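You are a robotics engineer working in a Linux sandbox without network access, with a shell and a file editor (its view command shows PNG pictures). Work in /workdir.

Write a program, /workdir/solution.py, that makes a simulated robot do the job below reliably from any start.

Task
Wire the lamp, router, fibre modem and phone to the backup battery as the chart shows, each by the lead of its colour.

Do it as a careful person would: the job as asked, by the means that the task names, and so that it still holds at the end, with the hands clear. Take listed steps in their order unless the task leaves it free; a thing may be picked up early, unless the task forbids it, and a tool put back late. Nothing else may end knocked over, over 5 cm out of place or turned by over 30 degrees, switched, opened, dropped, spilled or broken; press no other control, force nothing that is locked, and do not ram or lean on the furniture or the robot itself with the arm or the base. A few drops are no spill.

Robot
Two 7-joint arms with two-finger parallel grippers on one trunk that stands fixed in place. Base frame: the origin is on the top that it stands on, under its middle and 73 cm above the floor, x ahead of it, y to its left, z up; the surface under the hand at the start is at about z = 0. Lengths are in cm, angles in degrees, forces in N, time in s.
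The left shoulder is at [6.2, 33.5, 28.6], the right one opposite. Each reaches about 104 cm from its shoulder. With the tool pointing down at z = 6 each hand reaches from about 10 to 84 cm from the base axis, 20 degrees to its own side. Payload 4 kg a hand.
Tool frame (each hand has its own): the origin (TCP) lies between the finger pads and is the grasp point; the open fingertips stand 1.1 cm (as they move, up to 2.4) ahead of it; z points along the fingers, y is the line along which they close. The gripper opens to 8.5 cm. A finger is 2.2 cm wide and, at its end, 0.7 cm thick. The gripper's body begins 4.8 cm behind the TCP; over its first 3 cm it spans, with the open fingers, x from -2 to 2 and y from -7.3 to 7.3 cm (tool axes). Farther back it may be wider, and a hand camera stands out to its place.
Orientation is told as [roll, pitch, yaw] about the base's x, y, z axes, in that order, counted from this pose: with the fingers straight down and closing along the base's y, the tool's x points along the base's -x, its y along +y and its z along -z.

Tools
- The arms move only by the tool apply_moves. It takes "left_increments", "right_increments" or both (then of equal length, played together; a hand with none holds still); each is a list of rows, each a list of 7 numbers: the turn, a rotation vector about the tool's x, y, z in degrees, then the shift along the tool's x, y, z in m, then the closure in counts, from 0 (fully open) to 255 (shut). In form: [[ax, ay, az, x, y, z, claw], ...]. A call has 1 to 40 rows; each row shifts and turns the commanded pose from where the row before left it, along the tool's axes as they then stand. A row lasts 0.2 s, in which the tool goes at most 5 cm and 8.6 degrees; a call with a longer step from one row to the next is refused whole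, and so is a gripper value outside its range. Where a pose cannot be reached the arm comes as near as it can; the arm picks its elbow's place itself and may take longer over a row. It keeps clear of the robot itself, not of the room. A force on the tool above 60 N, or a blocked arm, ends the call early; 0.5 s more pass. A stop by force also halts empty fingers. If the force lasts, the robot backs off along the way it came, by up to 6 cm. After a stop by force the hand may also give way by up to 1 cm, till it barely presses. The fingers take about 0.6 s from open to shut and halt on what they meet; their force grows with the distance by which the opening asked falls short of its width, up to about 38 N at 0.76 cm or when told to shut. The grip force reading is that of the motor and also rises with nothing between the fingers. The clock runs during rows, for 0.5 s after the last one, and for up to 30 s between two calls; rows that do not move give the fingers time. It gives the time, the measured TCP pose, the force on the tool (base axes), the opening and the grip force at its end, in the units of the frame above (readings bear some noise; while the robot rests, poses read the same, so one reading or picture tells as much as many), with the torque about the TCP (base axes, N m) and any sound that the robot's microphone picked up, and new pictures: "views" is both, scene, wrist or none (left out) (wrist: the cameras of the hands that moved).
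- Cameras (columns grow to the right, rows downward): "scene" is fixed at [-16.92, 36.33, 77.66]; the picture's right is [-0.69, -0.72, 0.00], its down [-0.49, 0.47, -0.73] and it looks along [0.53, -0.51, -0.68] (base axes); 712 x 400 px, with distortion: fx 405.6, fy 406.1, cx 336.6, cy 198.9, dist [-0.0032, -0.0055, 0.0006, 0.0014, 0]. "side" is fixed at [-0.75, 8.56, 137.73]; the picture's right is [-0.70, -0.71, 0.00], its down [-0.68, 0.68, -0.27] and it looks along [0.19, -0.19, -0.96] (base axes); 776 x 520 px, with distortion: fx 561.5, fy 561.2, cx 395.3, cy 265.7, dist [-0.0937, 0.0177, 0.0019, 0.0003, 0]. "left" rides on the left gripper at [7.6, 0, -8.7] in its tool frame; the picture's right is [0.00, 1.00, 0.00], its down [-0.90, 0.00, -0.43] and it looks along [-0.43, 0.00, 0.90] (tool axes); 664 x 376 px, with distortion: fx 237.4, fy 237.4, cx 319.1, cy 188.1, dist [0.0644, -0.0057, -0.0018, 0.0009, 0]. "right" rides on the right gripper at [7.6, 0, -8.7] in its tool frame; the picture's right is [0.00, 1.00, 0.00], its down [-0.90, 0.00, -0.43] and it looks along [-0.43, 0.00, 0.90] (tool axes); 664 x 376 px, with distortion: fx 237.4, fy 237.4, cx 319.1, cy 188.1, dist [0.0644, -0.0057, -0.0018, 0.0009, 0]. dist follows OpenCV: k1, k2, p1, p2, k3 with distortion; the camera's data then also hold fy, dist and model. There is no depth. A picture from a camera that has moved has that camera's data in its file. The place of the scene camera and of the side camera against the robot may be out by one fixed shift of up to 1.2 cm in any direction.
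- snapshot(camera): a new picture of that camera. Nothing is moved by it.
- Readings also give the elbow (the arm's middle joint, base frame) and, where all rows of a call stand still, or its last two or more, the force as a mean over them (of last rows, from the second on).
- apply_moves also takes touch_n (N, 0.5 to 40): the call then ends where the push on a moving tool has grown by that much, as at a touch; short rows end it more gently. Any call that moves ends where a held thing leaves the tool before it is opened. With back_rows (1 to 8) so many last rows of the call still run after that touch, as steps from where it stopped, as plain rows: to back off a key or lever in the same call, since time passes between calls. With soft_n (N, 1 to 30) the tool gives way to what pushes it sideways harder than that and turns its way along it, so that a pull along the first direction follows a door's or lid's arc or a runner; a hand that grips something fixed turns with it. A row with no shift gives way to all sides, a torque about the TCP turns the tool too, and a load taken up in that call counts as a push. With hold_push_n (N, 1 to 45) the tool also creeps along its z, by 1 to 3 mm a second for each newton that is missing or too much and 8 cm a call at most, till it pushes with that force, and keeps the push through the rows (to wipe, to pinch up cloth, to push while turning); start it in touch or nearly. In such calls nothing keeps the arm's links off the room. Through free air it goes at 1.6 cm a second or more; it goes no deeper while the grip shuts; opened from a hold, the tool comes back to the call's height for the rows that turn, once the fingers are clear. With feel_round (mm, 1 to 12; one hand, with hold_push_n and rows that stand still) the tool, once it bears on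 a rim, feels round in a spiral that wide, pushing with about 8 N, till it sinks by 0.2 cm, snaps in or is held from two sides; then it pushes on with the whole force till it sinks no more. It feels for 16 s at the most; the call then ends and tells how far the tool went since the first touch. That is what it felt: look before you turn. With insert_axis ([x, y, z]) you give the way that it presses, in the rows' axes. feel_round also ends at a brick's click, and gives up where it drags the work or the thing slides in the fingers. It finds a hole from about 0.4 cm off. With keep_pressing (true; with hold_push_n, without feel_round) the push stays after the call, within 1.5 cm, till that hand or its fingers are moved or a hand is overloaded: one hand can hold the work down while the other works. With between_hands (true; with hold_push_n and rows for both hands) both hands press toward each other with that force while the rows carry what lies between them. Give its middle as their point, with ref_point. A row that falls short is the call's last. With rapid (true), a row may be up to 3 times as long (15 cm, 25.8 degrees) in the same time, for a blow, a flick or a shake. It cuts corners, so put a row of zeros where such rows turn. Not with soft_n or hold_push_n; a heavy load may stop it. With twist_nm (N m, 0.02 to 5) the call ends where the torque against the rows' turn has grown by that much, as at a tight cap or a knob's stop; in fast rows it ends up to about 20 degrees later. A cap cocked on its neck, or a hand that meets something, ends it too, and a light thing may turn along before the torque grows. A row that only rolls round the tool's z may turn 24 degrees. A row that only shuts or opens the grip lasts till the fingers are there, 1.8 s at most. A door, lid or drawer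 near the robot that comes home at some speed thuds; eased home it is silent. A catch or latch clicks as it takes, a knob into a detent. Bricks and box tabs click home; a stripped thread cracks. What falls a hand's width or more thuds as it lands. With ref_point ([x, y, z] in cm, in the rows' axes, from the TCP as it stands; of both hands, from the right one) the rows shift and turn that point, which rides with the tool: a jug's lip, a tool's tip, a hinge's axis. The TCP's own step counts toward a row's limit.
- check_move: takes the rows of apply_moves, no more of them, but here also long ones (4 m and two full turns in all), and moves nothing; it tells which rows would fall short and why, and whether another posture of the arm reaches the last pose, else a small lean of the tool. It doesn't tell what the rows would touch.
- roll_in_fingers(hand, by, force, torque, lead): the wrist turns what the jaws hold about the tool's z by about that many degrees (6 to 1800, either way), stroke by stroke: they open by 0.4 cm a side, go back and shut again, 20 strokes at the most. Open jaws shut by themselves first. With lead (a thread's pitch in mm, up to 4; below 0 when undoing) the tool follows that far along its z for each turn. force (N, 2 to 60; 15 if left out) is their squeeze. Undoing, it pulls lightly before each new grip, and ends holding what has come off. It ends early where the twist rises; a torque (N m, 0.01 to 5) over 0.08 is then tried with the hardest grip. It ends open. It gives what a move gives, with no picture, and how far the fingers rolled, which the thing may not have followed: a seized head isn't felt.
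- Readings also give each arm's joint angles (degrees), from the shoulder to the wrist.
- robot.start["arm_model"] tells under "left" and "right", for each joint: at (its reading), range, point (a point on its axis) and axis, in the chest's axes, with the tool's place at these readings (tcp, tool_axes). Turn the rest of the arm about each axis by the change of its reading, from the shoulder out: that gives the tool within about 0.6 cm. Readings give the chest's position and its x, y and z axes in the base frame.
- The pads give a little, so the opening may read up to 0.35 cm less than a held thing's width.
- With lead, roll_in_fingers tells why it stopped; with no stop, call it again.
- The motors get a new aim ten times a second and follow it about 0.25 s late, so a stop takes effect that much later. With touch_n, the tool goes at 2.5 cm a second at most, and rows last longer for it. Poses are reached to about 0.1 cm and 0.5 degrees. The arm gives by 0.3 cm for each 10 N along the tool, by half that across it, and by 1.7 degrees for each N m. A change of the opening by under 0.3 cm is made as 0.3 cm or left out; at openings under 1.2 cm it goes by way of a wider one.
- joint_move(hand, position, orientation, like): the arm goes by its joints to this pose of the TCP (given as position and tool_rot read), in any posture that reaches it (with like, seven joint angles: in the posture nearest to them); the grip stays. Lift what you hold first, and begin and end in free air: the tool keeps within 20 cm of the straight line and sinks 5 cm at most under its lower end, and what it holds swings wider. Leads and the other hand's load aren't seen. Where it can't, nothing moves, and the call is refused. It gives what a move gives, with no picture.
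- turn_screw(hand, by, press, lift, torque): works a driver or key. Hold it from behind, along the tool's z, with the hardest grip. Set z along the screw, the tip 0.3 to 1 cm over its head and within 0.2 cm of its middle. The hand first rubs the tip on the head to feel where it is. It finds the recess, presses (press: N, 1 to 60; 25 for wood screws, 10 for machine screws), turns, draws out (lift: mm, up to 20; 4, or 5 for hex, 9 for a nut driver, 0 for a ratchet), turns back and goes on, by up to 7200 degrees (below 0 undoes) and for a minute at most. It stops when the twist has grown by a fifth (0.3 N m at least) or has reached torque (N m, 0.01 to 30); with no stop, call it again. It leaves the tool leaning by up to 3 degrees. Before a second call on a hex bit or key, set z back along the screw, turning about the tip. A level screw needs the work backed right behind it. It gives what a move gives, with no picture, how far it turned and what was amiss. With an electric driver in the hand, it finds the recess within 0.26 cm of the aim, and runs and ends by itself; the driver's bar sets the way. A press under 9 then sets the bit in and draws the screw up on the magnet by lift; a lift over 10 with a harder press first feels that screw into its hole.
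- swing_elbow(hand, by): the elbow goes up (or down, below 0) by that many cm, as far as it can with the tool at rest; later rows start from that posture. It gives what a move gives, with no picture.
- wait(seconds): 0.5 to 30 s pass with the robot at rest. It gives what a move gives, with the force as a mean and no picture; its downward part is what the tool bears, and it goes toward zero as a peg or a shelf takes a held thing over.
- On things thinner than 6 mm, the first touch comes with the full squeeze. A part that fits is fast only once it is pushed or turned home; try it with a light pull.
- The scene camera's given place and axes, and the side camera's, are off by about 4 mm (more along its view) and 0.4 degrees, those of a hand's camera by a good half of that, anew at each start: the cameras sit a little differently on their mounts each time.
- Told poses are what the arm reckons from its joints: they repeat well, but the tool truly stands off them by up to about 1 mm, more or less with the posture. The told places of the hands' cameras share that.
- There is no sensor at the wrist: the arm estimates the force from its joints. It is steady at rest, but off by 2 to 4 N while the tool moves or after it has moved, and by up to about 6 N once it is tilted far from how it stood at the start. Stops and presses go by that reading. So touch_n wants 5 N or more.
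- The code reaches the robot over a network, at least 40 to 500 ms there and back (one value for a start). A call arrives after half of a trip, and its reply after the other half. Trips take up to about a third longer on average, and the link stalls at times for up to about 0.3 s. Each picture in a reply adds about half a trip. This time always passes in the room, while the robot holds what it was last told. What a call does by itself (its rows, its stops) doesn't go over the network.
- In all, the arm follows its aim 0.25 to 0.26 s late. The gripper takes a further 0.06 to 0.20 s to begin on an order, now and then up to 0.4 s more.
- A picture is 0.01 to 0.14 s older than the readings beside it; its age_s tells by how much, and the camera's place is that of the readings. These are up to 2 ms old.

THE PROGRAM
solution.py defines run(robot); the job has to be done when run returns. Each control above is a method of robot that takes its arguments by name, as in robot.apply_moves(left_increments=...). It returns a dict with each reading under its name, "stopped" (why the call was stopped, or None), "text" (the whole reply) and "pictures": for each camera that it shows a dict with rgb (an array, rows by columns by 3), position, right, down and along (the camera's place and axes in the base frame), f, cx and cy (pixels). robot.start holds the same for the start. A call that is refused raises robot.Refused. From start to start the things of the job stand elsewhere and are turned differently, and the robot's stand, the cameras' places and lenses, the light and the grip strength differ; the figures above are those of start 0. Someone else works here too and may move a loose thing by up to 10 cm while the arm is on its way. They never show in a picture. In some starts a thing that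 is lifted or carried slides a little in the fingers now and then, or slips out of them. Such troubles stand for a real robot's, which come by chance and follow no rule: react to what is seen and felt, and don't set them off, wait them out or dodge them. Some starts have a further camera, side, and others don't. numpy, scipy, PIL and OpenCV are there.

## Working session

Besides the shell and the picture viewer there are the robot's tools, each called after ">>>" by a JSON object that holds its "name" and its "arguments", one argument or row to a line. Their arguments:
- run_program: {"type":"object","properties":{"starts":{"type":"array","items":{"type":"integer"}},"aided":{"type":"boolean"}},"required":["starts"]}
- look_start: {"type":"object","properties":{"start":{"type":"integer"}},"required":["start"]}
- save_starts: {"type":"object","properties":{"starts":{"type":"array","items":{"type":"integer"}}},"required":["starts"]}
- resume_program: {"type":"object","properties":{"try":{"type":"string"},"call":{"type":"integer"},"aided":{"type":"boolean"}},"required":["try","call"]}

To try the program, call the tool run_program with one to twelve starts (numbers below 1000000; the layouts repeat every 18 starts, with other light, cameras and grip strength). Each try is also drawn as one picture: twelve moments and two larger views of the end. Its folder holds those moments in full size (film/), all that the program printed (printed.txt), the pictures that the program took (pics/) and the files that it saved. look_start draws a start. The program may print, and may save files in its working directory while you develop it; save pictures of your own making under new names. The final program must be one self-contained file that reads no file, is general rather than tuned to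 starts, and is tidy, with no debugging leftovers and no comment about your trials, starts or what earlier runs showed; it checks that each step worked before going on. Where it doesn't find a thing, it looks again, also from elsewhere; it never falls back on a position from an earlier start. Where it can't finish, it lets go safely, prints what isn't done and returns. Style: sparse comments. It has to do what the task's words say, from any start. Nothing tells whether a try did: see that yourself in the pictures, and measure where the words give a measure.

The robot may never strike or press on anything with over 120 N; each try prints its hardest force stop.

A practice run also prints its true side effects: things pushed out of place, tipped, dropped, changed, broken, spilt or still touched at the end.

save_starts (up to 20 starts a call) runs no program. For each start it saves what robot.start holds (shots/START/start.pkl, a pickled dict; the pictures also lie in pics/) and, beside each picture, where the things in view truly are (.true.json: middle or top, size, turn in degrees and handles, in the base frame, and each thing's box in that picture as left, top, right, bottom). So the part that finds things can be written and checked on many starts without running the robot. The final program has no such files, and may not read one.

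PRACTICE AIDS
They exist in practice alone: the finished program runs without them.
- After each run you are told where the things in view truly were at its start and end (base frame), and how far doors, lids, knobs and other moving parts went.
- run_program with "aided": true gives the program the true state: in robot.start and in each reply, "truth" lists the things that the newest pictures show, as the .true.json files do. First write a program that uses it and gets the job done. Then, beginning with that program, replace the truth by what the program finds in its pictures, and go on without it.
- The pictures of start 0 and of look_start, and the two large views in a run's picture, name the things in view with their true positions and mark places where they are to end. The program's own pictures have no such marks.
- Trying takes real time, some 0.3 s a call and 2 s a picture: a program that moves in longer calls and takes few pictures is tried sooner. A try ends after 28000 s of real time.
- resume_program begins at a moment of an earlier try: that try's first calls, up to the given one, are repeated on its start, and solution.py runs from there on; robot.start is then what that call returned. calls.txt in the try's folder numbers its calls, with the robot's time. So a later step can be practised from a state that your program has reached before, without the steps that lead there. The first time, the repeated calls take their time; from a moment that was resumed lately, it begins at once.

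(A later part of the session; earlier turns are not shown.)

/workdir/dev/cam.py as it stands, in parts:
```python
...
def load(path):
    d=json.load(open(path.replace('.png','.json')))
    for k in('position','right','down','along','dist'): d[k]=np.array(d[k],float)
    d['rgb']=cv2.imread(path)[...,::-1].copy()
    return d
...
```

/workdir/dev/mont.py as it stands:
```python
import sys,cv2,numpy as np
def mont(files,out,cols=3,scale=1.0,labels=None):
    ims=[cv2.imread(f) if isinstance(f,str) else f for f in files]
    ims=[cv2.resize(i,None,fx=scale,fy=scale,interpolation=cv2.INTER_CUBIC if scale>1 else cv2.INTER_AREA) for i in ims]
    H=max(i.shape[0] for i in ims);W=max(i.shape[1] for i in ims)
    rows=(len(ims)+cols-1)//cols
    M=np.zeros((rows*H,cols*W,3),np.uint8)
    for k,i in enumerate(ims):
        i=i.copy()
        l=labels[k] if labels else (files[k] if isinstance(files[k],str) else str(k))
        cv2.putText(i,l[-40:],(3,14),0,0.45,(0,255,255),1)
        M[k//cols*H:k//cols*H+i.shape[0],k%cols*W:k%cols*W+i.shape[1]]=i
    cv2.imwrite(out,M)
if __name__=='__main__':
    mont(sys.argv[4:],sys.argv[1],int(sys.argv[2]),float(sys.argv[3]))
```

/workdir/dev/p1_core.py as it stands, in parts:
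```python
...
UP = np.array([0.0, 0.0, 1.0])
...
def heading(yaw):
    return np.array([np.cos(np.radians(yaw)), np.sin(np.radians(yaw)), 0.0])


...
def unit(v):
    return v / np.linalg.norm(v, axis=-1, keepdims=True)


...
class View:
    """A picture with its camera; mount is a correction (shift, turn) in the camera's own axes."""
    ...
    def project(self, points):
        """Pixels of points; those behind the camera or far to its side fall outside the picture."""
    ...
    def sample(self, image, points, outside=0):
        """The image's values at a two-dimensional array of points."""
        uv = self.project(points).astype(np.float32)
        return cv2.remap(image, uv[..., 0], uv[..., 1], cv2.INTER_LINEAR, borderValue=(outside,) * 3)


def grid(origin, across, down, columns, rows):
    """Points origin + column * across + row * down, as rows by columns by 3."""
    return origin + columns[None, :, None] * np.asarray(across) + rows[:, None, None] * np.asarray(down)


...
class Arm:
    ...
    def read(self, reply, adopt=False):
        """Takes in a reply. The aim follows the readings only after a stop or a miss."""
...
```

>>> {"name": "run_program", "arguments": {
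  "starts": [0,2,6,9]
}}

```text
start 0: the program ran to its end; ended at 56 s after 32 calls; force stops 0; side effects: none; picture: runs/004_start0/film.png
truly, at the start (base frame, cm): yellow lead middle [24.5, -41.9, 0.4]; yellow plug middle [30.6, -25.7, 0.8], turned -118.0 degrees; yellow plug middle [34.7, -29.6, 0.8], turned -106.0 degrees; red lead middle [29.3, 6.4, 0.3]; red plug middle [27.3, -10.1, 0.8], turned 94.0 degrees; red plug middle [32.5, -10.0, 0.8], turned 84.0 degrees; blue lead middle [35.7, 12.7, 0.3]; blue plug middle [31.0, -2.9, 0.8], turned -147.0 degrees; blue plug middle [36.1, -3.9, 0.8], turned 68.0 degrees; green lead middle [24.2, -33.9, 0.3]; green plug middle [14.6, -20.1, 0.8], turned 146.0 degrees; green plug middle [19.3, -18.0, 0.8], turned 171.0 degrees
truly, at the end (base frame, cm): yellow lead middle [24.5, -41.9, 0.4]; yellow plug middle [30.6, -25.7, 0.8], turned -118.0 degrees; yellow plug middle [34.7, -29.6, 0.8], turned -106.0 degrees; red lead middle [29.3, 6.4, 0.3]; red plug middle [27.3, -10.1, 0.8], turned 94.0 degrees; red plug middle [32.5, -10.0, 0.8], turned 84.0 degrees; blue lead middle [35.7, 12.7, 0.3]; blue plug middle [31.0, -2.9, 0.8], turned -147.0 degrees; blue plug middle [36.1, -3.9, 0.8], turned 68.0 degrees; green lead middle [24.2, -33.9, 0.3]; green plug middle [14.6, -20.1, 0.8], turned 146.0 degrees; green plug middle [19.3, -18.0, 0.8], turned 171.0 degrees
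.   75. -141.] 
   t6 l joint [32.00 38.00 31.00|0 0 60] err [-0.04 0.04 0.01|0.0 -0.2 -0.1] F [-2.0 -1.0 0.0] w8.51 q[-11 -5 -0 111 0 74 131] [-10.  -6.   0. 111.  -0.  74. 130.] 
   t10 l play [36.00 8.00 40.00|0 -55 -20] err [-0.01 -0.05 -0.01|0.4 0.2 -0.3] F [-4.2 1.5 3.2] w8.51 q[16 -21 -34 126 34 28 123]  
   t12 l play [30.00 2.00 22.00|0 -20 0] err [0.04 0.03 -0.06|0.2 -0.1 -0.1] F [-1.4 -0.1 1.3] w8.51 q[20 22 -61 113 46 61 76]  
   t14 l play [36.00 -7.00 13.00|0 -20 -25] err [-0.06 -0.01 -0.01|-0.1 0.1 0.0] F [-1.4 -1.1 1.1] w8.51 q[25 41 -54 108 67 50 90]  
   t17 l play [36.00 -7.00 13.00|0 -20 35] err [-0.05 0.02 0.04|0.0 -0.3 0.0] F [0.0 -3.3 0.8] w8.51 q[42 46 -41 89 50 71 46]  
   t19 l play [39.00 17.00 15.00|0 -12 25] err [0.02 0.06 0.02|-0.2 0.0 0.1] F [-1.9 -1.5 0.1] w8.51 q[-6 26 -54 121 45 48 79]  
   t21 l play [36.00 11.00 20.00|0 0 -10] err [-0.01 0.01 0.03|0.2 -0.1 -0.2] F [-0.4 0.2 -0.5] w8.51 q[-12 34 -72 108 36 65 117]  
   t22 l play [30.00 4.00 30.00|0 15 0] err [-0.04 0.00 -0.02|0.2 -0.2 0.1] F [1.1 -1.0 -1.4] w8.51 q[0 34 -71 87 18 87 108]  
   t24 l play [30.00 4.00 31.00|0 0 0] err [-0.01 0.11 0.02|0.1 0.0 -0.3] F [-0.7 -2.2 -0.1] w8.51 q[-1 24 -73 94 23 80 105]  
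   t28 l joint [32.00 38.00 31.00|0 0 100] err [0.02 0.02 0.01|0.0 0.0 0.2] F [-0.9 -1.4 -1.2] w8.51 q[-12 -5 -0 111 0 74 91] [-10.  -6.   0. 111.  -0.  74.  90.] 
   t43 r joint [32.00 -12.00 31.00|0 0 -10] err [0.00 -0.02 -0.01|0.0 -0.2 0.0] F [-0.9 0.3 0.0] w8.51 q[33 4 -6 102 1 74 130] [ 40.   5.  -0. 101.   0.  74. 130.] 
   t44 r play [30.00 -12.00 22.00|0 -20 -10] err [-0.06 0.00 -0.04|-0.2 -0.1 -0.1] F [-1.4 0.1 -1.3] w8.51 q[45 3 -15 125 27 48 92]  
   t45 r play [36.00 -11.00 13.00|0 -20 5] err [-0.06 0.00 -0.02|-0.2 -0.1 -0.2] F [-1.1 2.9 1.0] w8.51 q[40 17 -9 131 46 23 96]  
   t48 r play [36.00 -13.00 13.00|0 -20 -45] err [0.00 0.01 -0.01|0.0 0.1 0.1] F [-0.6 1.6 -0.7] w8.51 q[50 23 -0 120 30 43 61]  
   t50 r play [39.00 -31.00 15.00|0 -12 -35] err [0.01 -0.03 0.04|0.2 0.1 0.0] F [-2.6 1.5 -0.2] w8.51 q[-2 12 -15 129 22 33 114]  
   t51 r play [34.00 -25.00 20.00|0 0 -20] err [0.02 0.09 0.04|0.1 0.0 0.0] F [-0.7 -0.9 -1.1] w8.51 q[-7 7 -25 122 4 52 140]  
   t53 r play [30.00 -16.00 30.00|0 15 -20] err [-0.07 0.00 0.10|0.0 -0.3 0.1] F [0.8 -1.4 0.0] w8.51 q[-2 8 -30 102 -7 81 134]  
   t56 r joint [34.00 -56.00 31.00|0 0 -90] err [-0.04 -0.04 0.01|-0.1 0.2 -0.1] F [-1.2 2.0 -2.2] w8.51 q[-37 8 3 97 -1 75 130] [-39.   7.   0.  98.   0.  75. 129.]

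start 2: the program ran to its end; ended at 44 s after 31 calls; force stops 0; side effects: none; picture: runs/004_start2/film.png
truly, at the start (base frame, cm): yellow lead middle [27.0, -26.1, 0.3]; yellow plug middle [31.8, -10.1, 0.8], turned -5.0 degrees; yellow plug middle [36.5, -12.3, 0.8], turned -7.0 degrees; red lead middle [21.3, 16.8, 0.3]; red plug middle [19.0, 0.2, 0.8], turned 93.0 degrees; red plug middle [24.2, 0.3, 0.8], turned 90.0 degrees; blue lead middle [38.4, 25.3, 0.3]; blue plug middle [36.7, 9.8, 0.8], turned 85.0 degrees; blue plug middle [41.8, 8.6, 0.8], turned 89.0 degrees; green lead middle [20.3, -41.7, 0.3]; green plug middle [21.5, -25.0, 0.8], turned 49.0 degrees; green plug middle [26.6, -26.2, 0.8], turned 92.0 degrees
truly, at the end (base frame, cm): yellow lead middle [27.0, -26.1, 0.3]; yellow plug middle [31.8, -10.1, 0.8], turned -5.0 degrees; yellow plug middle [36.5, -12.3, 0.8], turned -7.0 degrees; red lead middle [21.3, 16.8, 0.3]; red plug middle [19.0, 0.2, 0.8], turned 93.0 degrees; red plug middle [24.2, 0.3, 0.8], turned 90.0 degrees; blue lead middle [38.4, 25.3, 0.3]; blue plug middle [36.7, 9.8, 0.8], turned 85.0 degrees; blue plug middle [41.8, 8.6, 0.8], turned 89.0 degrees; green lead middle [20.3, -41.7, 0.3]; green plug middle [21.5, -25.0, 0.8], turned 49.0 degrees; green plug middle [26.6, -26.2, 0.8], turned 92.0 degrees
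   t3 r joint [34.00 -56.00 31.00|0 0 -90] err [-0.07 -0.03 0.01|0.1 -0.1 -0.2] F [-1.1 -0.3 0.3] w8.5 q[84 -14 114 99 13 76 117] [ 92. -13. 121.  98.  11.  76. 117.] 
   t6 l joint [32.00 38.00 31.00|0 0 60] err [-0.01 0.04 -0.05|0.2 0.1 0.2] F [0.8 0.3 0.8] w8.5 q[-6 -5 4 111 0 74 130] [-10.  -6.   0. 111.  -0.  74. 130.] 
   t9 l play [36.00 8.00 40.00|0 -55 -20] err [0.00 -0.05 0.02|0.0 0.0 0.1] F [1.5 0.1 0.4] w8.5 q[15 -21 -34 126 34 27 122]  
   t11 l play [30.00 2.00 22.00|0 -20 0] err [0.02 -0.05 -0.02|0.2 0.0 -0.1] F [1.0 0.2 0.3] w8.5 q[20 23 -61 113 47 61 76]  
   t13 l play [36.00 -7.00 13.00|0 -20 -25] err [0.01 -0.03 -0.04|0.0 0.1 0.3] F [0.8 0.6 0.3] w8.5 q[25 41 -54 108 67 50 89]  
   t15 l play [36.00 -7.00 13.00|0 -20 35] err [0.04 -0.04 0.05|0.1 0.0 -0.1] F [2.2 0.9 -0.8] w8.5 q[42 46 -41 89 50 72 46]  
   t18 l play [39.00 17.00 15.00|0 -12 25] err [-0.03 0.02 -0.01|-0.3 -0.1 0.0] F [0.7 1.2 0.7] w8.5 q[-6 26 -53 121 46 48 78]  
   t19 l play [36.00 11.00 20.00|0 0 -10] err [-0.05 -0.05 0.03|-0.1 -0.1 -0.1] F [0.6 1.2 -0.3] w8.5 q[-12 34 -72 108 36 65 116]  
   t21 l play [30.00 4.00 30.00|0 15 0] err [0.02 0.00 0.06|0.2 -0.3 0.1] F [0.2 1.3 -0.5] w8.5 q[0 35 -72 86 19 88 108]  
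   t25 l joint [32.00 38.00 31.00|0 0 100] err [-0.01 -0.02 -0.04|0.0 0.1 0.1] F [0.9 -0.1 -0.1] w8.5 q[-10 -5 1 111 0 74 91] [-10.  -6.   0. 111.  -0.  74.  90.] 
   t31 r joint [32.00 -12.00 31.00|0 0 -10] err [0.03 0.00 0.00|0.1 -0.1 0.2] F [-0.6 0.2 1.9] w8.5 q[38 4 -0 102 0 74 132] [ 39.   4.   0. 102.  -0.  74. 131.] 
   t32 r play [30.00 -12.00 22.00|0 -20 -10] err [-0.01 -0.02 -0.01|0.2 0.0 0.0] F [-1.1 -0.7 2.2] w8.5 q[50 3 -10 126 26 47 93]  
   t34 r play [36.00 -11.00 13.00|0 -20 5] err [0.05 -0.06 0.01|0.0 -0.1 0.1] F [-1.9 -0.5 1.1] w8.5 q[47 17 -0 132 40 21 102]  
   t36 r play [36.00 -13.00 13.00|0 -20 -45] err [0.00 0.01 0.03|0.0 0.0 0.0] F [-1.2 -0.2 2.9] w8.5 q[56 23 8 120 26 42 65]  
   t38 r play [39.00 -31.00 15.00|0 -12 -35] err [-0.01 -0.01 0.00|0.4 -0.1 -0.1] F [0.0 0.6 1.8] w8.5 q[6 12 -6 130 19 32 117]  
   t39 r play [34.00 -25.00 20.00|0 0 -20] err [0.01 0.00 0.03|-0.2 -0.2 0.1] F [-0.2 1.2 1.6] w8.5 q[2 7 -16 122 3 52 141]  
   t41 r play [30.00 -16.00 30.00|0 15 -20] err [0.03 0.03 0.09|0.0 -0.2 0.1] F [-0.5 0.7 1.4] w8.5 q[7 8 -20 102 -8 81 135]  
   t44 r joint [34.00 -56.00 31.00|0 0 -90] err [-0.01 -0.03 -0.03|-0.1 -0.1 -0.2] F [-0.8 0.7 2.0] w8.5 q[-38 8 2 97 -0 75 130] [-40.   8.   0.  98.  -0.  75. 130.]

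start 6: the program ran to its end; ended at 46 s after 32 calls; force stops 0; side effects: none; picture: runs/004_start6/film.png
truly, at the start (base frame, cm): yellow lead middle [31.5, -44.4, 0.3]; yellow plug middle [26.6, -28.5, 0.8], turned 126.0 degrees; yellow plug middle [31.7, -27.7, 0.8], turned 91.0 degrees; red lead middle [8.2, 14.5, 0.3]; red plug middle [14.3, -1.0, 0.8], turned 122.0 degrees; red plug middle [18.8, 1.6, 0.8], turned 119.0 degrees; blue lead middle [32.0, 8.7, 0.3]; blue plug middle [25.9, -5.8, 0.8], turned 70.0 degrees; blue plug middle [30.5, -8.3, 0.8], turned 73.0 degrees; green lead middle [17.5, -36.2, 0.3]; green plug middle [12.3, -20.4, 0.8], turned 76.0 degrees; green plug middle [17.4, -19.5, 0.8], turned 96.0 degrees
truly, at the end (base frame, cm): yellow lead middle [31.5, -44.4, 0.3]; yellow plug middle [26.6, -28.5, 0.8], turned 126.0 degrees; yellow plug middle [31.7, -27.7, 0.8], turned 91.0 degrees; red lead middle [8.2, 14.5, 0.3]; red plug middle [14.3, -1.0, 0.8], turned 122.0 degrees; red plug middle [18.8, 1.6, 0.8], turned 119.0 degrees; blue lead middle [32.0, 8.7, 0.3]; blue plug middle [25.9, -5.8, 0.8], turned 70.0 degrees; blue plug middle [30.5, -8.3, 0.8], turned 73.0 degrees; green lead middle [17.5, -36.2, 0.3]; green plug middle [12.3, -20.4, 0.8], turned 76.0 degrees; green plug middle [17.4, -19.5, 0.8], turned 96.0 degrees
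 121.  98.  11.  76. 117.] 
   t7 l joint [32.00 38.00 31.00|0 0 60] err [0.01 0.03 0.03|-0.2 0.0 -0.1] F [0.6 -1.0 1.3] w8.53 q[-11 -5 1 111 -0 74 131] [-10.  -6.   0. 111.  -0.  74. 130.] 
   t10 l play [36.00 8.00 40.00|0 -55 -20] err [-0.08 -0.06 -0.01|0.3 0.0 -0.3] F [0.2 0.3 1.7] w8.53 q[14 -22 -35 126 33 27 124]  
   t12 l play [30.00 2.00 22.00|0 -20 0] err [-0.02 -0.05 -0.02|0.0 -0.1 0.1] F [1.0 0.3 2.1] w8.53 q[18 24 -64 113 48 62 74]  
   t14 l play [36.00 -7.00 13.00|0 -20 -25] err [0.03 -0.03 -0.03|0.0 0.0 0.1] F [0.4 -0.5 1.7] w8.53 q[24 42 -56 108 69 52 89]  
   t16 l play [36.00 -7.00 13.00|0 -20 35] err [0.03 0.00 -0.03|-0.2 0.0 -0.1] F [0.6 0.0 1.8] w8.53 q[40 46 -43 89 52 72 45]  
   t19 l play [39.00 17.00 15.00|0 -12 25] err [0.00 0.02 0.00|-0.1 0.0 0.0] F [-0.2 -0.9 2.3] w8.53 q[-7 28 -56 120 47 49 77]  
   t20 l play [36.00 11.00 20.00|0 0 -10] err [-0.02 -0.02 0.01|-0.2 -0.2 -0.1] F [-0.2 0.6 -0.4] w8.53 q[-13 36 -75 108 38 66 114]  
   t22 l play [30.00 4.00 30.00|0 15 0] err [0.01 -0.02 0.00|0.1 -0.1 -0.2] F [1.1 0.1 0.4] w8.53 q[-1 36 -74 86 20 88 106]  
   t26 l joint [32.00 38.00 31.00|0 0 100] err [-0.01 0.02 0.03|0.1 0.2 0.1] F [1.1 -0.5 1.4] w8.53 q[-10 -5 2 111 0 74 91] [-10.  -6.   0. 111.  -0.  74.  90.] 
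   t32 r joint [32.00 -12.00 31.00|0 0 -10] err [-0.03 -0.01 -0.01|0.1 0.2 0.0] F [1.6 -0.2 0.0] w8.53 q[38 4 -1 102 -0 74 131] [ 39.   4.  -0. 102.  -0.  74. 131.] 
   t33 r play [30.00 -12.00 22.00|0 -20 -10] err [-0.02 0.01 -0.05|-0.3 0.0 -0.1] F [-0.2 1.0 1.9] w8.53 q[49 3 -10 125 27 48 93]  
   t35 r play [36.00 -11.00 13.00|0 -20 5] err [0.02 0.00 -0.02|0.0 0.3 0.1] F [-0.2 -0.5 0.8] w8.53 q[46 17 -1 131 39 21 103]  
   t37 r play [36.00 -13.00 13.00|0 -20 -45] err [-0.06 -0.01 -0.04|0.1 -0.1 -0.3] F [-1.2 0.7 0.6] w8.53 q[58 23 9 120 25 41 66]  
   t39 r play [39.00 -31.00 15.00|0 -12 -35] err [-0.02 0.04 0.12|0.1 0.0 0.3] F [-1.5 0.1 1.6] w8.53 q[6 12 -6 129 19 32 118]  
   t40 r play [34.00 -25.00 20.00|0 0 -20] err [0.00 0.06 0.07|-0.2 -0.1 0.1] F [0.2 -0.5 1.1] w8.53 q[2 7 -15 122 2 52 141]  
   t41 r play [30.00 -16.00 30.00|0 15 -20] err [-0.02 0.02 -0.01|-0.1 0.0 -0.1] F [0.3 -1.5 -0.1] w8.53 q[7 8 -20 102 -8 81 135]  
   t43 r play [30.00 -16.00 31.00|0 0 -20] err [0.00 0.01 0.02|0.1 0.1 -0.1] F [1.9 -0.4 1.0] w8.53 q[12 -0 -23 106 -0 74 125]  
   t46 r joint [34.00 -56.00 31.00|0 0 -90] err [0.00 -0.01 -0.02|-0.1 0.1 0.2] F [-2.4 0.6 1.7] w8.53 q[-40 8 0 97 0 75 130] [-40.   8.   0.  98.  -0.  75. 130.]

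start 9: the program ran to its end; ended at 45 s after 31 calls; force stops 0; side effects: none; picture: runs/004_start9/film.png
truly, at the start (base frame, cm): yellow lead middle [27.6, -37.8, 0.3]; yellow plug middle [32.6, -20.9, 0.8], turned 47.0 degrees; yellow plug middle [36.6, -25.5, 0.8], turned -171.0 degrees; red lead middle [34.5, 5.2, 0.3]; red plug middle [36.4, -6.2, 0.8], turned 41.0 degrees; red plug middle [40.6, -9.2, 0.8], turned 66.0 degrees; blue lead middle [39.4, 21.9, 0.3]; blue plug middle [35.8, 7.0, 0.8], turned 59.0 degrees; blue plug middle [40.5, 4.8, 0.8], turned 81.0 degrees; green lead middle [24.9, -38.1, 0.5]; green plug middle [23.1, -21.5, 0.8], turned 52.0 degrees; green plug middle [28.3, -21.9, 0.8], turned -88.0 degrees
truly, at the end (base frame, cm): yellow lead middle [27.6, -37.8, 0.3]; yellow plug middle [32.6, -20.9, 0.8], turned 47.0 degrees; yellow plug middle [36.6, -25.5, 0.8], turned -171.0 degrees; red lead middle [34.5, 5.2, 0.3]; red plug middle [36.4, -6.2, 0.8], turned 41.0 degrees; red plug middle [40.6, -9.2, 0.8], turned 66.0 degrees; blue lead middle [39.4, 21.9, 0.3]; blue plug middle [35.8, 7.0, 0.8], turned 59.0 degrees; blue plug middle [40.5, 4.8, 0.8], turned 81.0 degrees; green lead middle [24.9, -38.1, 0.5]; green plug middle [23.1, -21.5, 0.8], turned 52.0 degrees; green plug middle [28.3, -21.9, 0.8], turned -88.0 degrees
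   t4 r joint [34.00 -56.00 31.00|0 0 -90] err [0.02 -0.02 0.00|-0.2 0.1 0.0] F [0.2 0.2 1.4] w8.52 q[-39 8 0 97 0 75 130] [-39.   8.  -0.  97.   0.  75. 129.] 
   t6 l joint [32.00 38.00 31.00|0 0 60] err [-0.04 0.03 0.04|-0.2 -0.2 0.3] F [-1.2 -0.2 0.1] w8.52 q[-11 -5 0 111 0 74 131] [-10.  -5.   0. 111.  -0.  74. 130.] 
   t10 l play [36.00 8.00 40.00|0 -55 -20] err [-0.04 -0.04 0.02|0.1 0.0 -0.2] F [-2.0 1.6 0.2] w8.52 q[16 -21 -34 126 34 27 122]  
   t12 l play [30.00 2.00 22.00|0 -20 0] err [-0.01 -0.01 -0.03|0.2 -0.2 -0.1] F [-2.3 -0.6 0.4] w8.52 q[20 22 -61 113 47 61 76]  
   t14 l play [36.00 -7.00 13.00|0 -20 -25] err [-0.02 0.01 0.02|0.0 -0.2 -0.1] F [-1.2 -0.1 0.4] w8.52 q[25 41 -54 109 68 50 89]  
   t16 l play [36.00 -7.00 13.00|0 -20 35] err [-0.06 0.04 -0.01|-0.2 0.1 -0.1] F [-0.5 0.5 0.3] w8.52 q[41 45 -41 89 50 71 46]  
   t19 l play [39.00 17.00 15.00|0 -12 25] err [0.04 0.04 0.07|-0.1 -0.3 0.2] F [-1.6 0.0 1.0] w8.52 q[-6 26 -54 121 46 48 78]  
   t21 l play [36.00 11.00 20.00|0 0 -10] err [-0.02 -0.04 0.00|0.0 -0.4 0.1] F [-0.3 0.3 0.8] w8.52 q[-12 34 -72 108 36 65 116]  
   t22 l play [30.00 4.00 30.00|0 15 0] err [-0.06 0.04 -0.01|-0.1 0.0 -0.1] F [0.0 0.9 1.2] w8.52 q[-0 34 -72 87 19 87 108]  
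   t24 l play [30.00 4.00 31.00|0 0 0] err [-0.03 0.03 0.04|-0.1 0.0 0.0] F [-1.4 -0.4 0.0] w8.52 q[-1 24 -73 94 23 80 105]  
   t28 l joint [32.00 38.00 31.00|0 0 100] err [0.00 0.04 0.04|0.0 0.0 0.0] F [0.8 0.3 2.3] w8.52 q[-12 -5 -1 111 0 74 91] [-10.  -5.   0. 111.  -0.  74.  90.] 
   t32 r play [30.00 -12.00 22.00|0 -20 -10] err [0.05 -0.14 0.02|0.0 0.2 0.0] F [0.3 2.5 -1.0] w8.52 q[9 6 -53 124 32 50 88]  
   t34 r play [36.00 -11.00 13.00|0 -20 5] err [0.04 0.07 0.05|0.0 0.0 -0.2] F [0.3 0.8 -1.2] w8.52 q[12 23 -44 130 63 35 79]  
   t36 r play [36.00 -13.00 13.00|0 -20 -45] err [0.06 0.03 0.07|0.1 0.2 0.1] F [-0.2 2.0 -0.6] w8.52 q[24 28 -35 119 46 53 45]  
   t38 r play [39.00 -31.00 15.00|0 -12 -35] err [0.01 0.05 0.07|0.2 0.1 0.0] F [-0.3 2.9 -1.9] w8.52 q[-28 18 -48 128 38 38 97]  
   t39 r play [34.00 -25.00 20.00|0 0 -20] err [0.06 0.04 0.05|0.0 -0.2 0.1] F [0.3 -0.2 -0.1] w8.52 q[-41 16 -68 121 19 54 122]  
   t41 r play [30.00 -16.00 30.00|0 15 -20] err [0.04 0.05 0.07|0.0 0.1 0.0] F [-0.5 0.1 0.3] w8.52 q[-31 19 -72 101 5 80 118]  
   t45 r joint [34.00 -56.00 31.00|0 0 -90] err [0.02 0.00 0.03|0.0 0.3 0.0] F [-0.2 1.9 0.7] w8.52 q[-42 8 -3 97 0 75 129] [-39.   8.  -0.  97.   0.  75. 129.]
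```

```bash
cd /workdir; python3 dev/mont.py view/a.png 3 0.75 $(ls runs/004_start9/pics/*_left.png | sed -n '2,8p') $(ls runs/004_start9/pics/*_right.png | sed -n '2,3p;5,7p')
```

```text
(no output)
```

View /workdir/view/a.png

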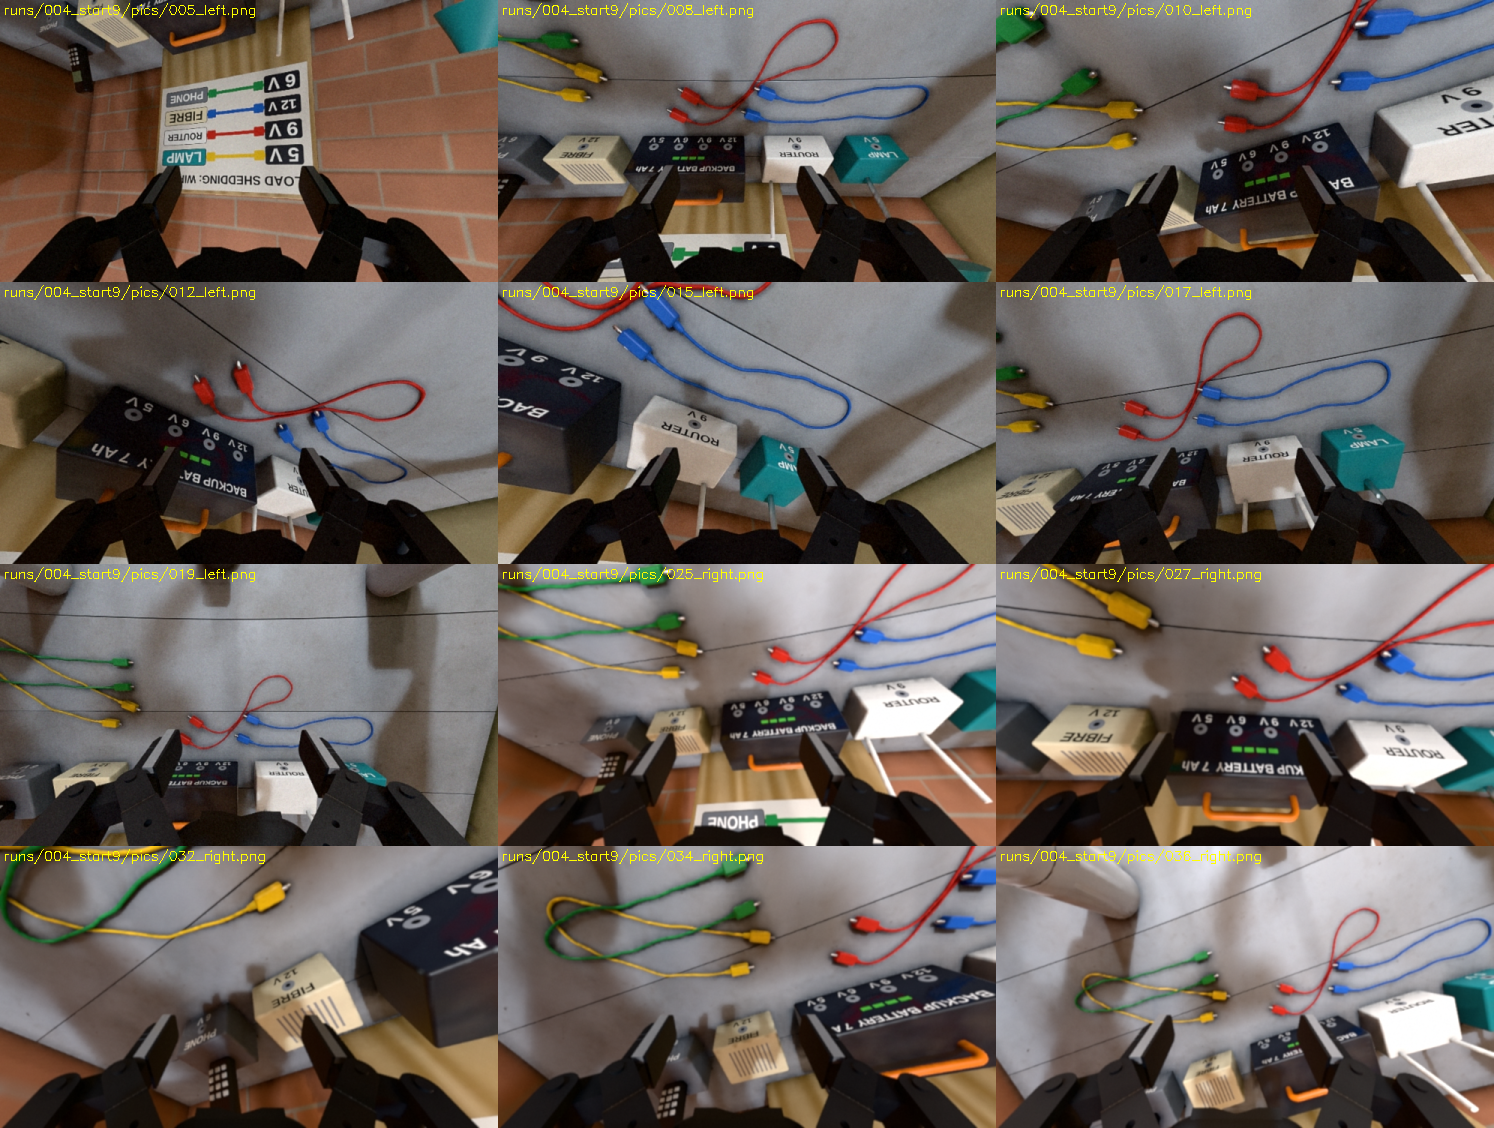

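```bash
cd /workdir; cat > dev/p2_row.py <<'E'
SOCKET_HEIGHT = 3.5
SOCKET_PITCH = 5.0  # between the battery's four outlets
OUTLETS = SOCKET_PITCH * np.array([1.5, 0.5, -0.5, -1.5])


def grey(view, blur=0.6):
    return cv2.GaussianBlur(view.rgb.astype(np.float32).mean(2), (0, 0), blur)


def ring_score(view, centres, along, spokes=8):
    """How much each place on an upright face looks like a round collar with a dark hole: 0 to 1."""
    image = grey(view)
    zones = []
    for radius in (0.12, 0.3, 0.5, 0.68, 0.95, 1.15):
        angles = 2 * np.pi * (np.arange(spokes) + radius * 3) / spokes
        zones.append([view.sample(image, centres + radius * (np.cos(a) * along + np.sin(a) * UP), np.nan)
                      for a in angles])
    zones = np.log(np.array(zones) + 10)
    levels = zones.mean(1)
    roundness = levels.var(0) / (zones.var((0, 1)) + 0.002)
    hole = levels[2:4].max(0) - levels[0]
    return np.nan_to_num(roundness * np.clip(hole / 0.15, 0, 1))


class Row:
    """The line of device fronts: its middle is the battery's, inward points into the sockets."""

    def __init__(self, middle, yaw):
        self.middle, self.yaw = np.array([*middle[:2], 0.0]), yaw
        self.inward, self.along = heading(yaw), heading(yaw + 90)

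    def at(self, before, aside, z):
        return self.middle - before * self.inward + aside * self.along + z * UP

    def pose(self, before, aside, z, lean, yaw):
        return np.r_[self.at(before, aside, z), 0, -lean, self.yaw + yaw]

    def local(self, points):
        """Distance before the fronts, and to the left of the battery's middle."""
        return -(points - self.middle) @ self.inward, (points - self.middle) @ self.along


def find_battery(views):
    """The row, from four evenly spaced collars that all views agree on."""
    step = 0.2
    xs, ys = np.arange(30, 62, step), np.arange(-45, 30, step)
    centres = grid(SOCKET_HEIGHT * UP, [0, 1, 0], [1, 0, 0], ys, xs)
    scores = [ndimage.maximum_filter(ring_score(view, centres, heading(90)), 3) for view in views]
    score = np.mean(scores, 0)
    best = (0.45, None)
    for yaw in np.arange(-16, 16.1, 1.0):
        comb = np.mean([np.roll(score, -np.round(s * heading(yaw + 90)[:2] / step).astype(int), (0, 1))
                        for s in OUTLETS], 0)
        i, j = np.unravel_index(comb.argmax(), comb.shape)
        if comb[i, j] > best[0]:
            best = (comb[i, j], Row([xs[i], ys[j]], yaw))
    log('battery score', best[0])  # DEV
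    return best[1]


def find_devices(views, row, count):
    """The sockets in the row beside the battery, from left to right."""
    step = 0.12
    centres = grid(row.at(0, 0, SOCKET_HEIGHT), row.along, row.inward, np.arange(-52, 52, step), np.arange(-2.5, 2.5, step))
    scores = np.sort([ndimage.maximum_filter(ring_score(view, centres, row.along), 5) for view in views], 0)
    score = ndimage.gaussian_filter(scores[-3:].mean(0), 1.0)
    aside = row.local(centres)[1]
    score[np.abs(aside) < OUTLETS[0] + 6] = 0
    found = []
    while len(found) < count and score.max() > 0.3:
        peak = np.unravel_index(score.argmax(), score.shape)
        log('device', aside[peak].round(1), score[peak].round(2))  # DEV
        found.append(centres[peak])
        score[np.abs(aside - aside[peak]) < 7] = 0
    log('next best', score.max().round(2))  # DEV
    return sorted(found, key=lambda point: -row.local(point)[1])


def sight_socket(view, socket, row, reach=0.7):
    """The pixel of a socket's middle, near where it is expected, or None."""
    offsets = np.arange(-reach, reach + 0.01, 0.035)
    centres = grid(socket, row.along, UP, offsets, offsets)
    score = ndimage.gaussian_filter(ring_score(view, centres, row.along, 14), 1.0, mode="nearest")
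    peak = np.unravel_index(score.argmax(), score.shape)
    if score[peak] < 0.6 or min(peak) < 2 or max(peak) > len(offsets) - 3:
        return None
    weights = np.clip(score - 0.93 * score[peak], 0, None)
    return view.project(np.tensordot(weights, centres, 2) / weights.sum())


def adjust(pictures, sockets, row):
    """Fits the sockets and both hand cameras' mounts to all sightings; the first four are the battery's."""
    names = list(pictures)
    mounts, sockets = np.zeros((len(names), 6)), np.array(sockets)
    for reach in (0.8, 0.45):
        sightings = []
        for k, name in enumerate(names):
            for picture in pictures[name]:
                view = View(picture, mounts[k])
                for i, socket in enumerate(sockets):
                    ray = socket - view.position
                    if np.linalg.norm(ray) < 36 and unit(ray) @ row.inward > 0.4:
                        pixel = sight_socket(view, socket, row, reach)
                        if pixel is not None:
                            sightings.append((k, picture, i, pixel))

        def misfit(x):
            cameras, points = x[:mounts.size].reshape(mounts.shape), x[mounts.size:].reshape(-1, 3)
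            pixels = [View(picture, cameras[k]).project(points[i]) - pixel for k, picture, i, pixel in sightings]
            return np.r_[np.ravel(pixels) / 0.5, (cameras / np.repeat([0.13, 0.15], 3)).ravel(),
                         (points[:, 2] - SOCKET_HEIGHT) / 0.015, np.diff(points[:4, :2], 2, axis=0).ravel() / 0.02,
                         (points - sockets).ravel() / 2]

        fit = least_squares(misfit, np.r_[mounts.ravel(), sockets.ravel()], loss="soft_l1", f_scale=2.0, max_nfev=15)
        mounts, sockets = fit.x[:mounts.size].reshape(mounts.shape), fit.x[mounts.size:].reshape(-1, 3)
    counts = np.bincount([sighting[2] for sighting in sightings], minlength=len(sockets))
    log('adjust rms', np.sqrt(np.mean(fit.fun[:2 * len(sightings)]**2)).round(2) * 0.5, 'counts', counts, 'mounts', mounts.round(2).tolist())  # DEV
    return dict(zip(names, mounts)), sockets, counts


E
cat > dev/lib.py <<'E'
import sys,glob,json,time,pickle,os
import numpy as np,cv2
sys.path.insert(0,'/workdir/dev')
from cam import load
from mont import mont
np.set_printoptions(precision=2,suppress=True,linewidth=170)
def log(*a): print('  ',*a)
def trace(*a): pass
for f in sorted(glob.glob('/workdir/dev/p[0-9]_*.py')): exec(compile(open(f).read(),f,'exec'))
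def pics(run,name): return [load(f) for f in sorted(glob.glob(f'/workdir/runs/{run}/pics/*_{name}.png'))]
E
python3 - <<'E'
exec(open('dev/lib.py').read())
for s in (0,2,6,9):
    L,R=pics(f'004_start{s}','left')[2:],pics(f'004_start{s}','right')[1:]
    t=time.time()
    row=find_battery([View(L[0]),View(L[-1])]); print(s,row.middle,row.yaw,time.time()-t)
    dev=find_devices([View(p) for p in L+R],row,4)
    m,so,c=adjust({'left':L,'right':R},[row.at(0,a,3.5) for a in OUTLETS]+dev,row)
    print((so-so[:4].mean(0)).T,so[:4].mean(0),time.time()-t)
E
```

```text
   battery score 0.60045135
0 [ 41.4 -12.6   0. ] 0.0 0.45519471168518066
   device 21.7 0.96
   device -20.9 0.96
   device 37.0 0.82
   device -35.8 0.73
   next best 0.49
   adjust rms 0.14 counts [7 7 7 6 2 5 3 0] mounts [[-0.03, 0.21, 0.27, 0.03, -0.02, -0.16], [0.09, 0.07, 0.13, 0.12, 0.15, 0.03]]
[[  0.01   0.    -0.    -0.01  -0.01  -0.02  -0.04  -0.3 ]
 [  7.51   2.5   -2.5   -7.51  36.99  21.5  -20.99 -35.89]
 [  0.    -0.     0.    -0.    -0.     0.    -0.    -0.  ]] [ 41.48 -12.51   3.5 ] 3.457198143005371
   battery score 0.71483016
2 [46.4 -7.8  0. ] -2.0 0.38668346405029297
   device 21.6 0.97
   device -21.3 0.96
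   device 37.2 0.9
   device -36.4 0.63
   next best 0.53
   adjust rms 0.28 counts [6 5 6 7 2 2 4 0] mounts [[0.1, 0.06, 0.05, -0.0, -0.11, 0.11], [0.08, -0.09, 0.18, -0.01, -0.36, -0.04]]
[[  0.02   0.01  -0.    -0.02   0.01  -0.01  -0.05  -0.03]
 [  7.52   2.5   -2.51  -7.51  37.1   21.53 -20.99 -36.63]
 [ -0.    -0.    -0.     0.    -0.    -0.    -0.    -0.  ]] [46.5 -7.6  3.5] 3.20149302482605
   battery score 0.5672259
6 [ 41.6 -12.8   0. ] 0.0 0.36452269554138184
   device 21.8 0.98
   device -20.6 0.96
   device 37.5 0.89
   device -35.6 0.68
   next best 0.46
   adjust rms 0.185 counts [7 7 7 7 2 5 3 0] mounts [[-0.01, -0.07, 0.28, 0.04, 0.01, 0.13], [-0.08, 0.11, 0.0, 0.19, 0.01, 0.08]]
[[ -0.01  -0.     0.     0.01  -0.02  -0.03  -0.01  -0.23]
 [  7.52   2.51  -2.51  -7.52  37.02  21.53 -21.06 -35.86]
 [  0.     0.     0.    -0.     0.     0.01  -0.     0.  ]] [ 41.49 -12.5    3.5 ] 3.4431562423706055
   battery score 0.7030172
9 [46.  -7.2  0. ] 1.0 0.37096714973449707
   device 21.0 0.96
   device -21.3 0.95
   device 36.1 0.89
   device -36.0 0.55
   next best 0.5
   adjust rms 0.095 counts [5 4 6 6 2 2 4 0] mounts [[-0.01, 0.16, -0.87, 0.1, 0.04, 0.06], [0.02, 0.05, -0.16, 0.01, -0.05, 0.08]]
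[[ -0.01  -0.     0.     0.01  -0.02  -0.03   0.    -0.08]
 [  7.5    2.5   -2.5   -7.5   36.95  21.48 -21.   -35.77]
 [ -0.     0.     0.    -0.     0.     0.     0.     0.  ]] [46.49 -7.47  3.5 ] 4.034329414367676
```

```bash
cd /workdir; python3 - <<'E'
exec(open('dev/lib.py').read())
ims=[];lab=[]
for s,f,y in ((0,41.5,-12.5),(2,46.5,-7.55),(6,41.5,-12.5),(9,46.5,-7.5)):
    L,R=pics(f'004_start{s}','left')[2:],pics(f'004_start{s}','right')[1:]
    row=Row([f,y],0)
    for p,a in [(R[0],-36),(R[2],-36),(R[3],-36),(R[4],-36),(L[0],37),(L[3],37),(L[4],37),(R[3],-21)]:
        v=View(p); o=np.arange(-4,4,0.05)
        im=v.sample(v.rgb,grid(row.at(0,a,3.5),-row.along,-UP,o,o))
        o=np.arange(-0.8,0.8,0.05)
        sc=ring_score(v,grid(row.at(0,a,3.5),-row.along,-UP,o,o),row.along,14).max()
        ims.append(np.clip(im[...,::-1]*(110/im.mean()),0,255).astype(np.uint8)); lab.append(f'{sc:.2f} d{np.linalg.norm(v.position-row.at(0,a,3.5)):.0f}')
mont(ims,'view/a.png',8,1,lab)
E
```

```text
(no output)
```

View /workdir/view/a.png

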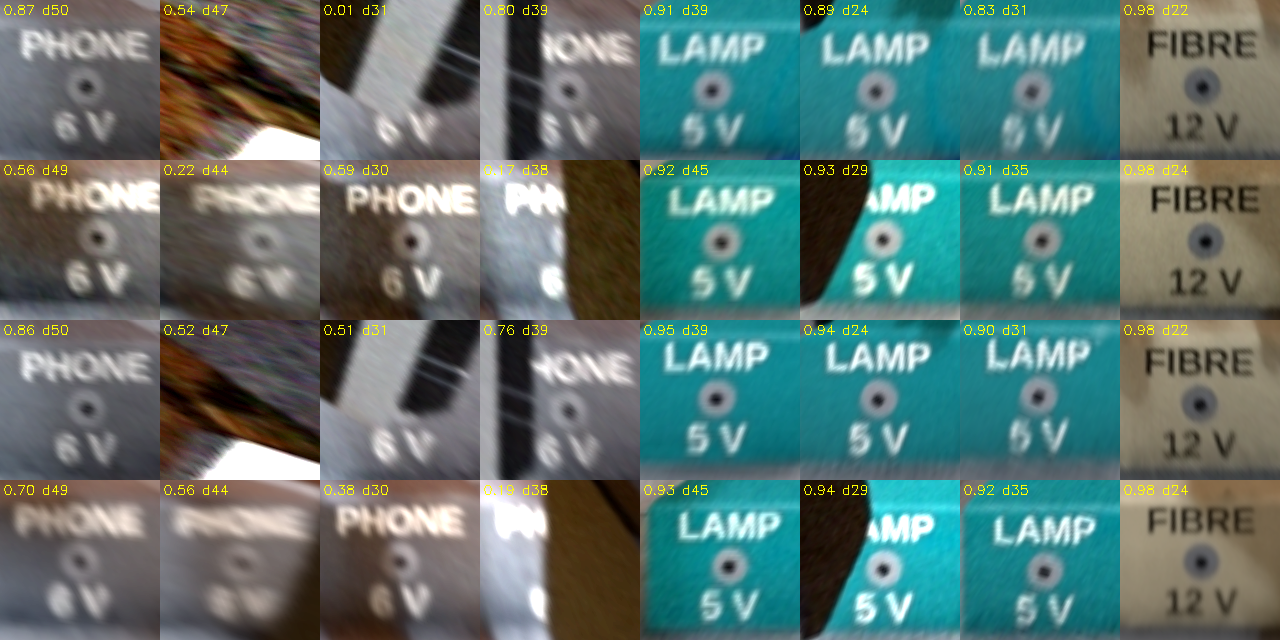

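```bash
cd /workdir; python3 - <<'E'
exec(open('dev/lib.py').read())
ims=[]
for f,face,yb in (('shots/0/pics/000_left.png',41.5,-12.5),('runs/002_start0/pics/005_left.png',41.5,-12.5),('shots/2/pics/000_side.png',46.5,-7.5),('shots/6/pics/000_side.png',41.5,-12.5),('runs/004_start9/pics/005_left.png',46.5,-7.5),('shots/14/pics/000_scene.png',41.5,-12.5)):
    v=View(load(f)); im=cv2.resize(v.rgb[...,::-1].copy(),None,fx=2,fy=2)
    a=np.linspace(0,6.3,40)
    for cx,z,r in ((1.5,21,4.3),(2.5,27.5,1.5)):
        P=np.c_[face+cx+r*np.cos(a),yb+37+r*np.sin(a),z+0*a]
        uv=v.project(P)*2+0.5; cv2.polylines(im,[uv.astype(np.int32)],False,(0,0,255),1)
    c=np.clip(v.project([face+2,yb+37,22])*2,[150,150],[im.shape[1]-150,im.shape[0]-150]).astype(int)
    ims.append(im[c[1]-150:c[1]+150,c[0]-150:c[0]+150])
mont(ims,'view/a.png',6,0.8)
E
```

```text
(no output)
```

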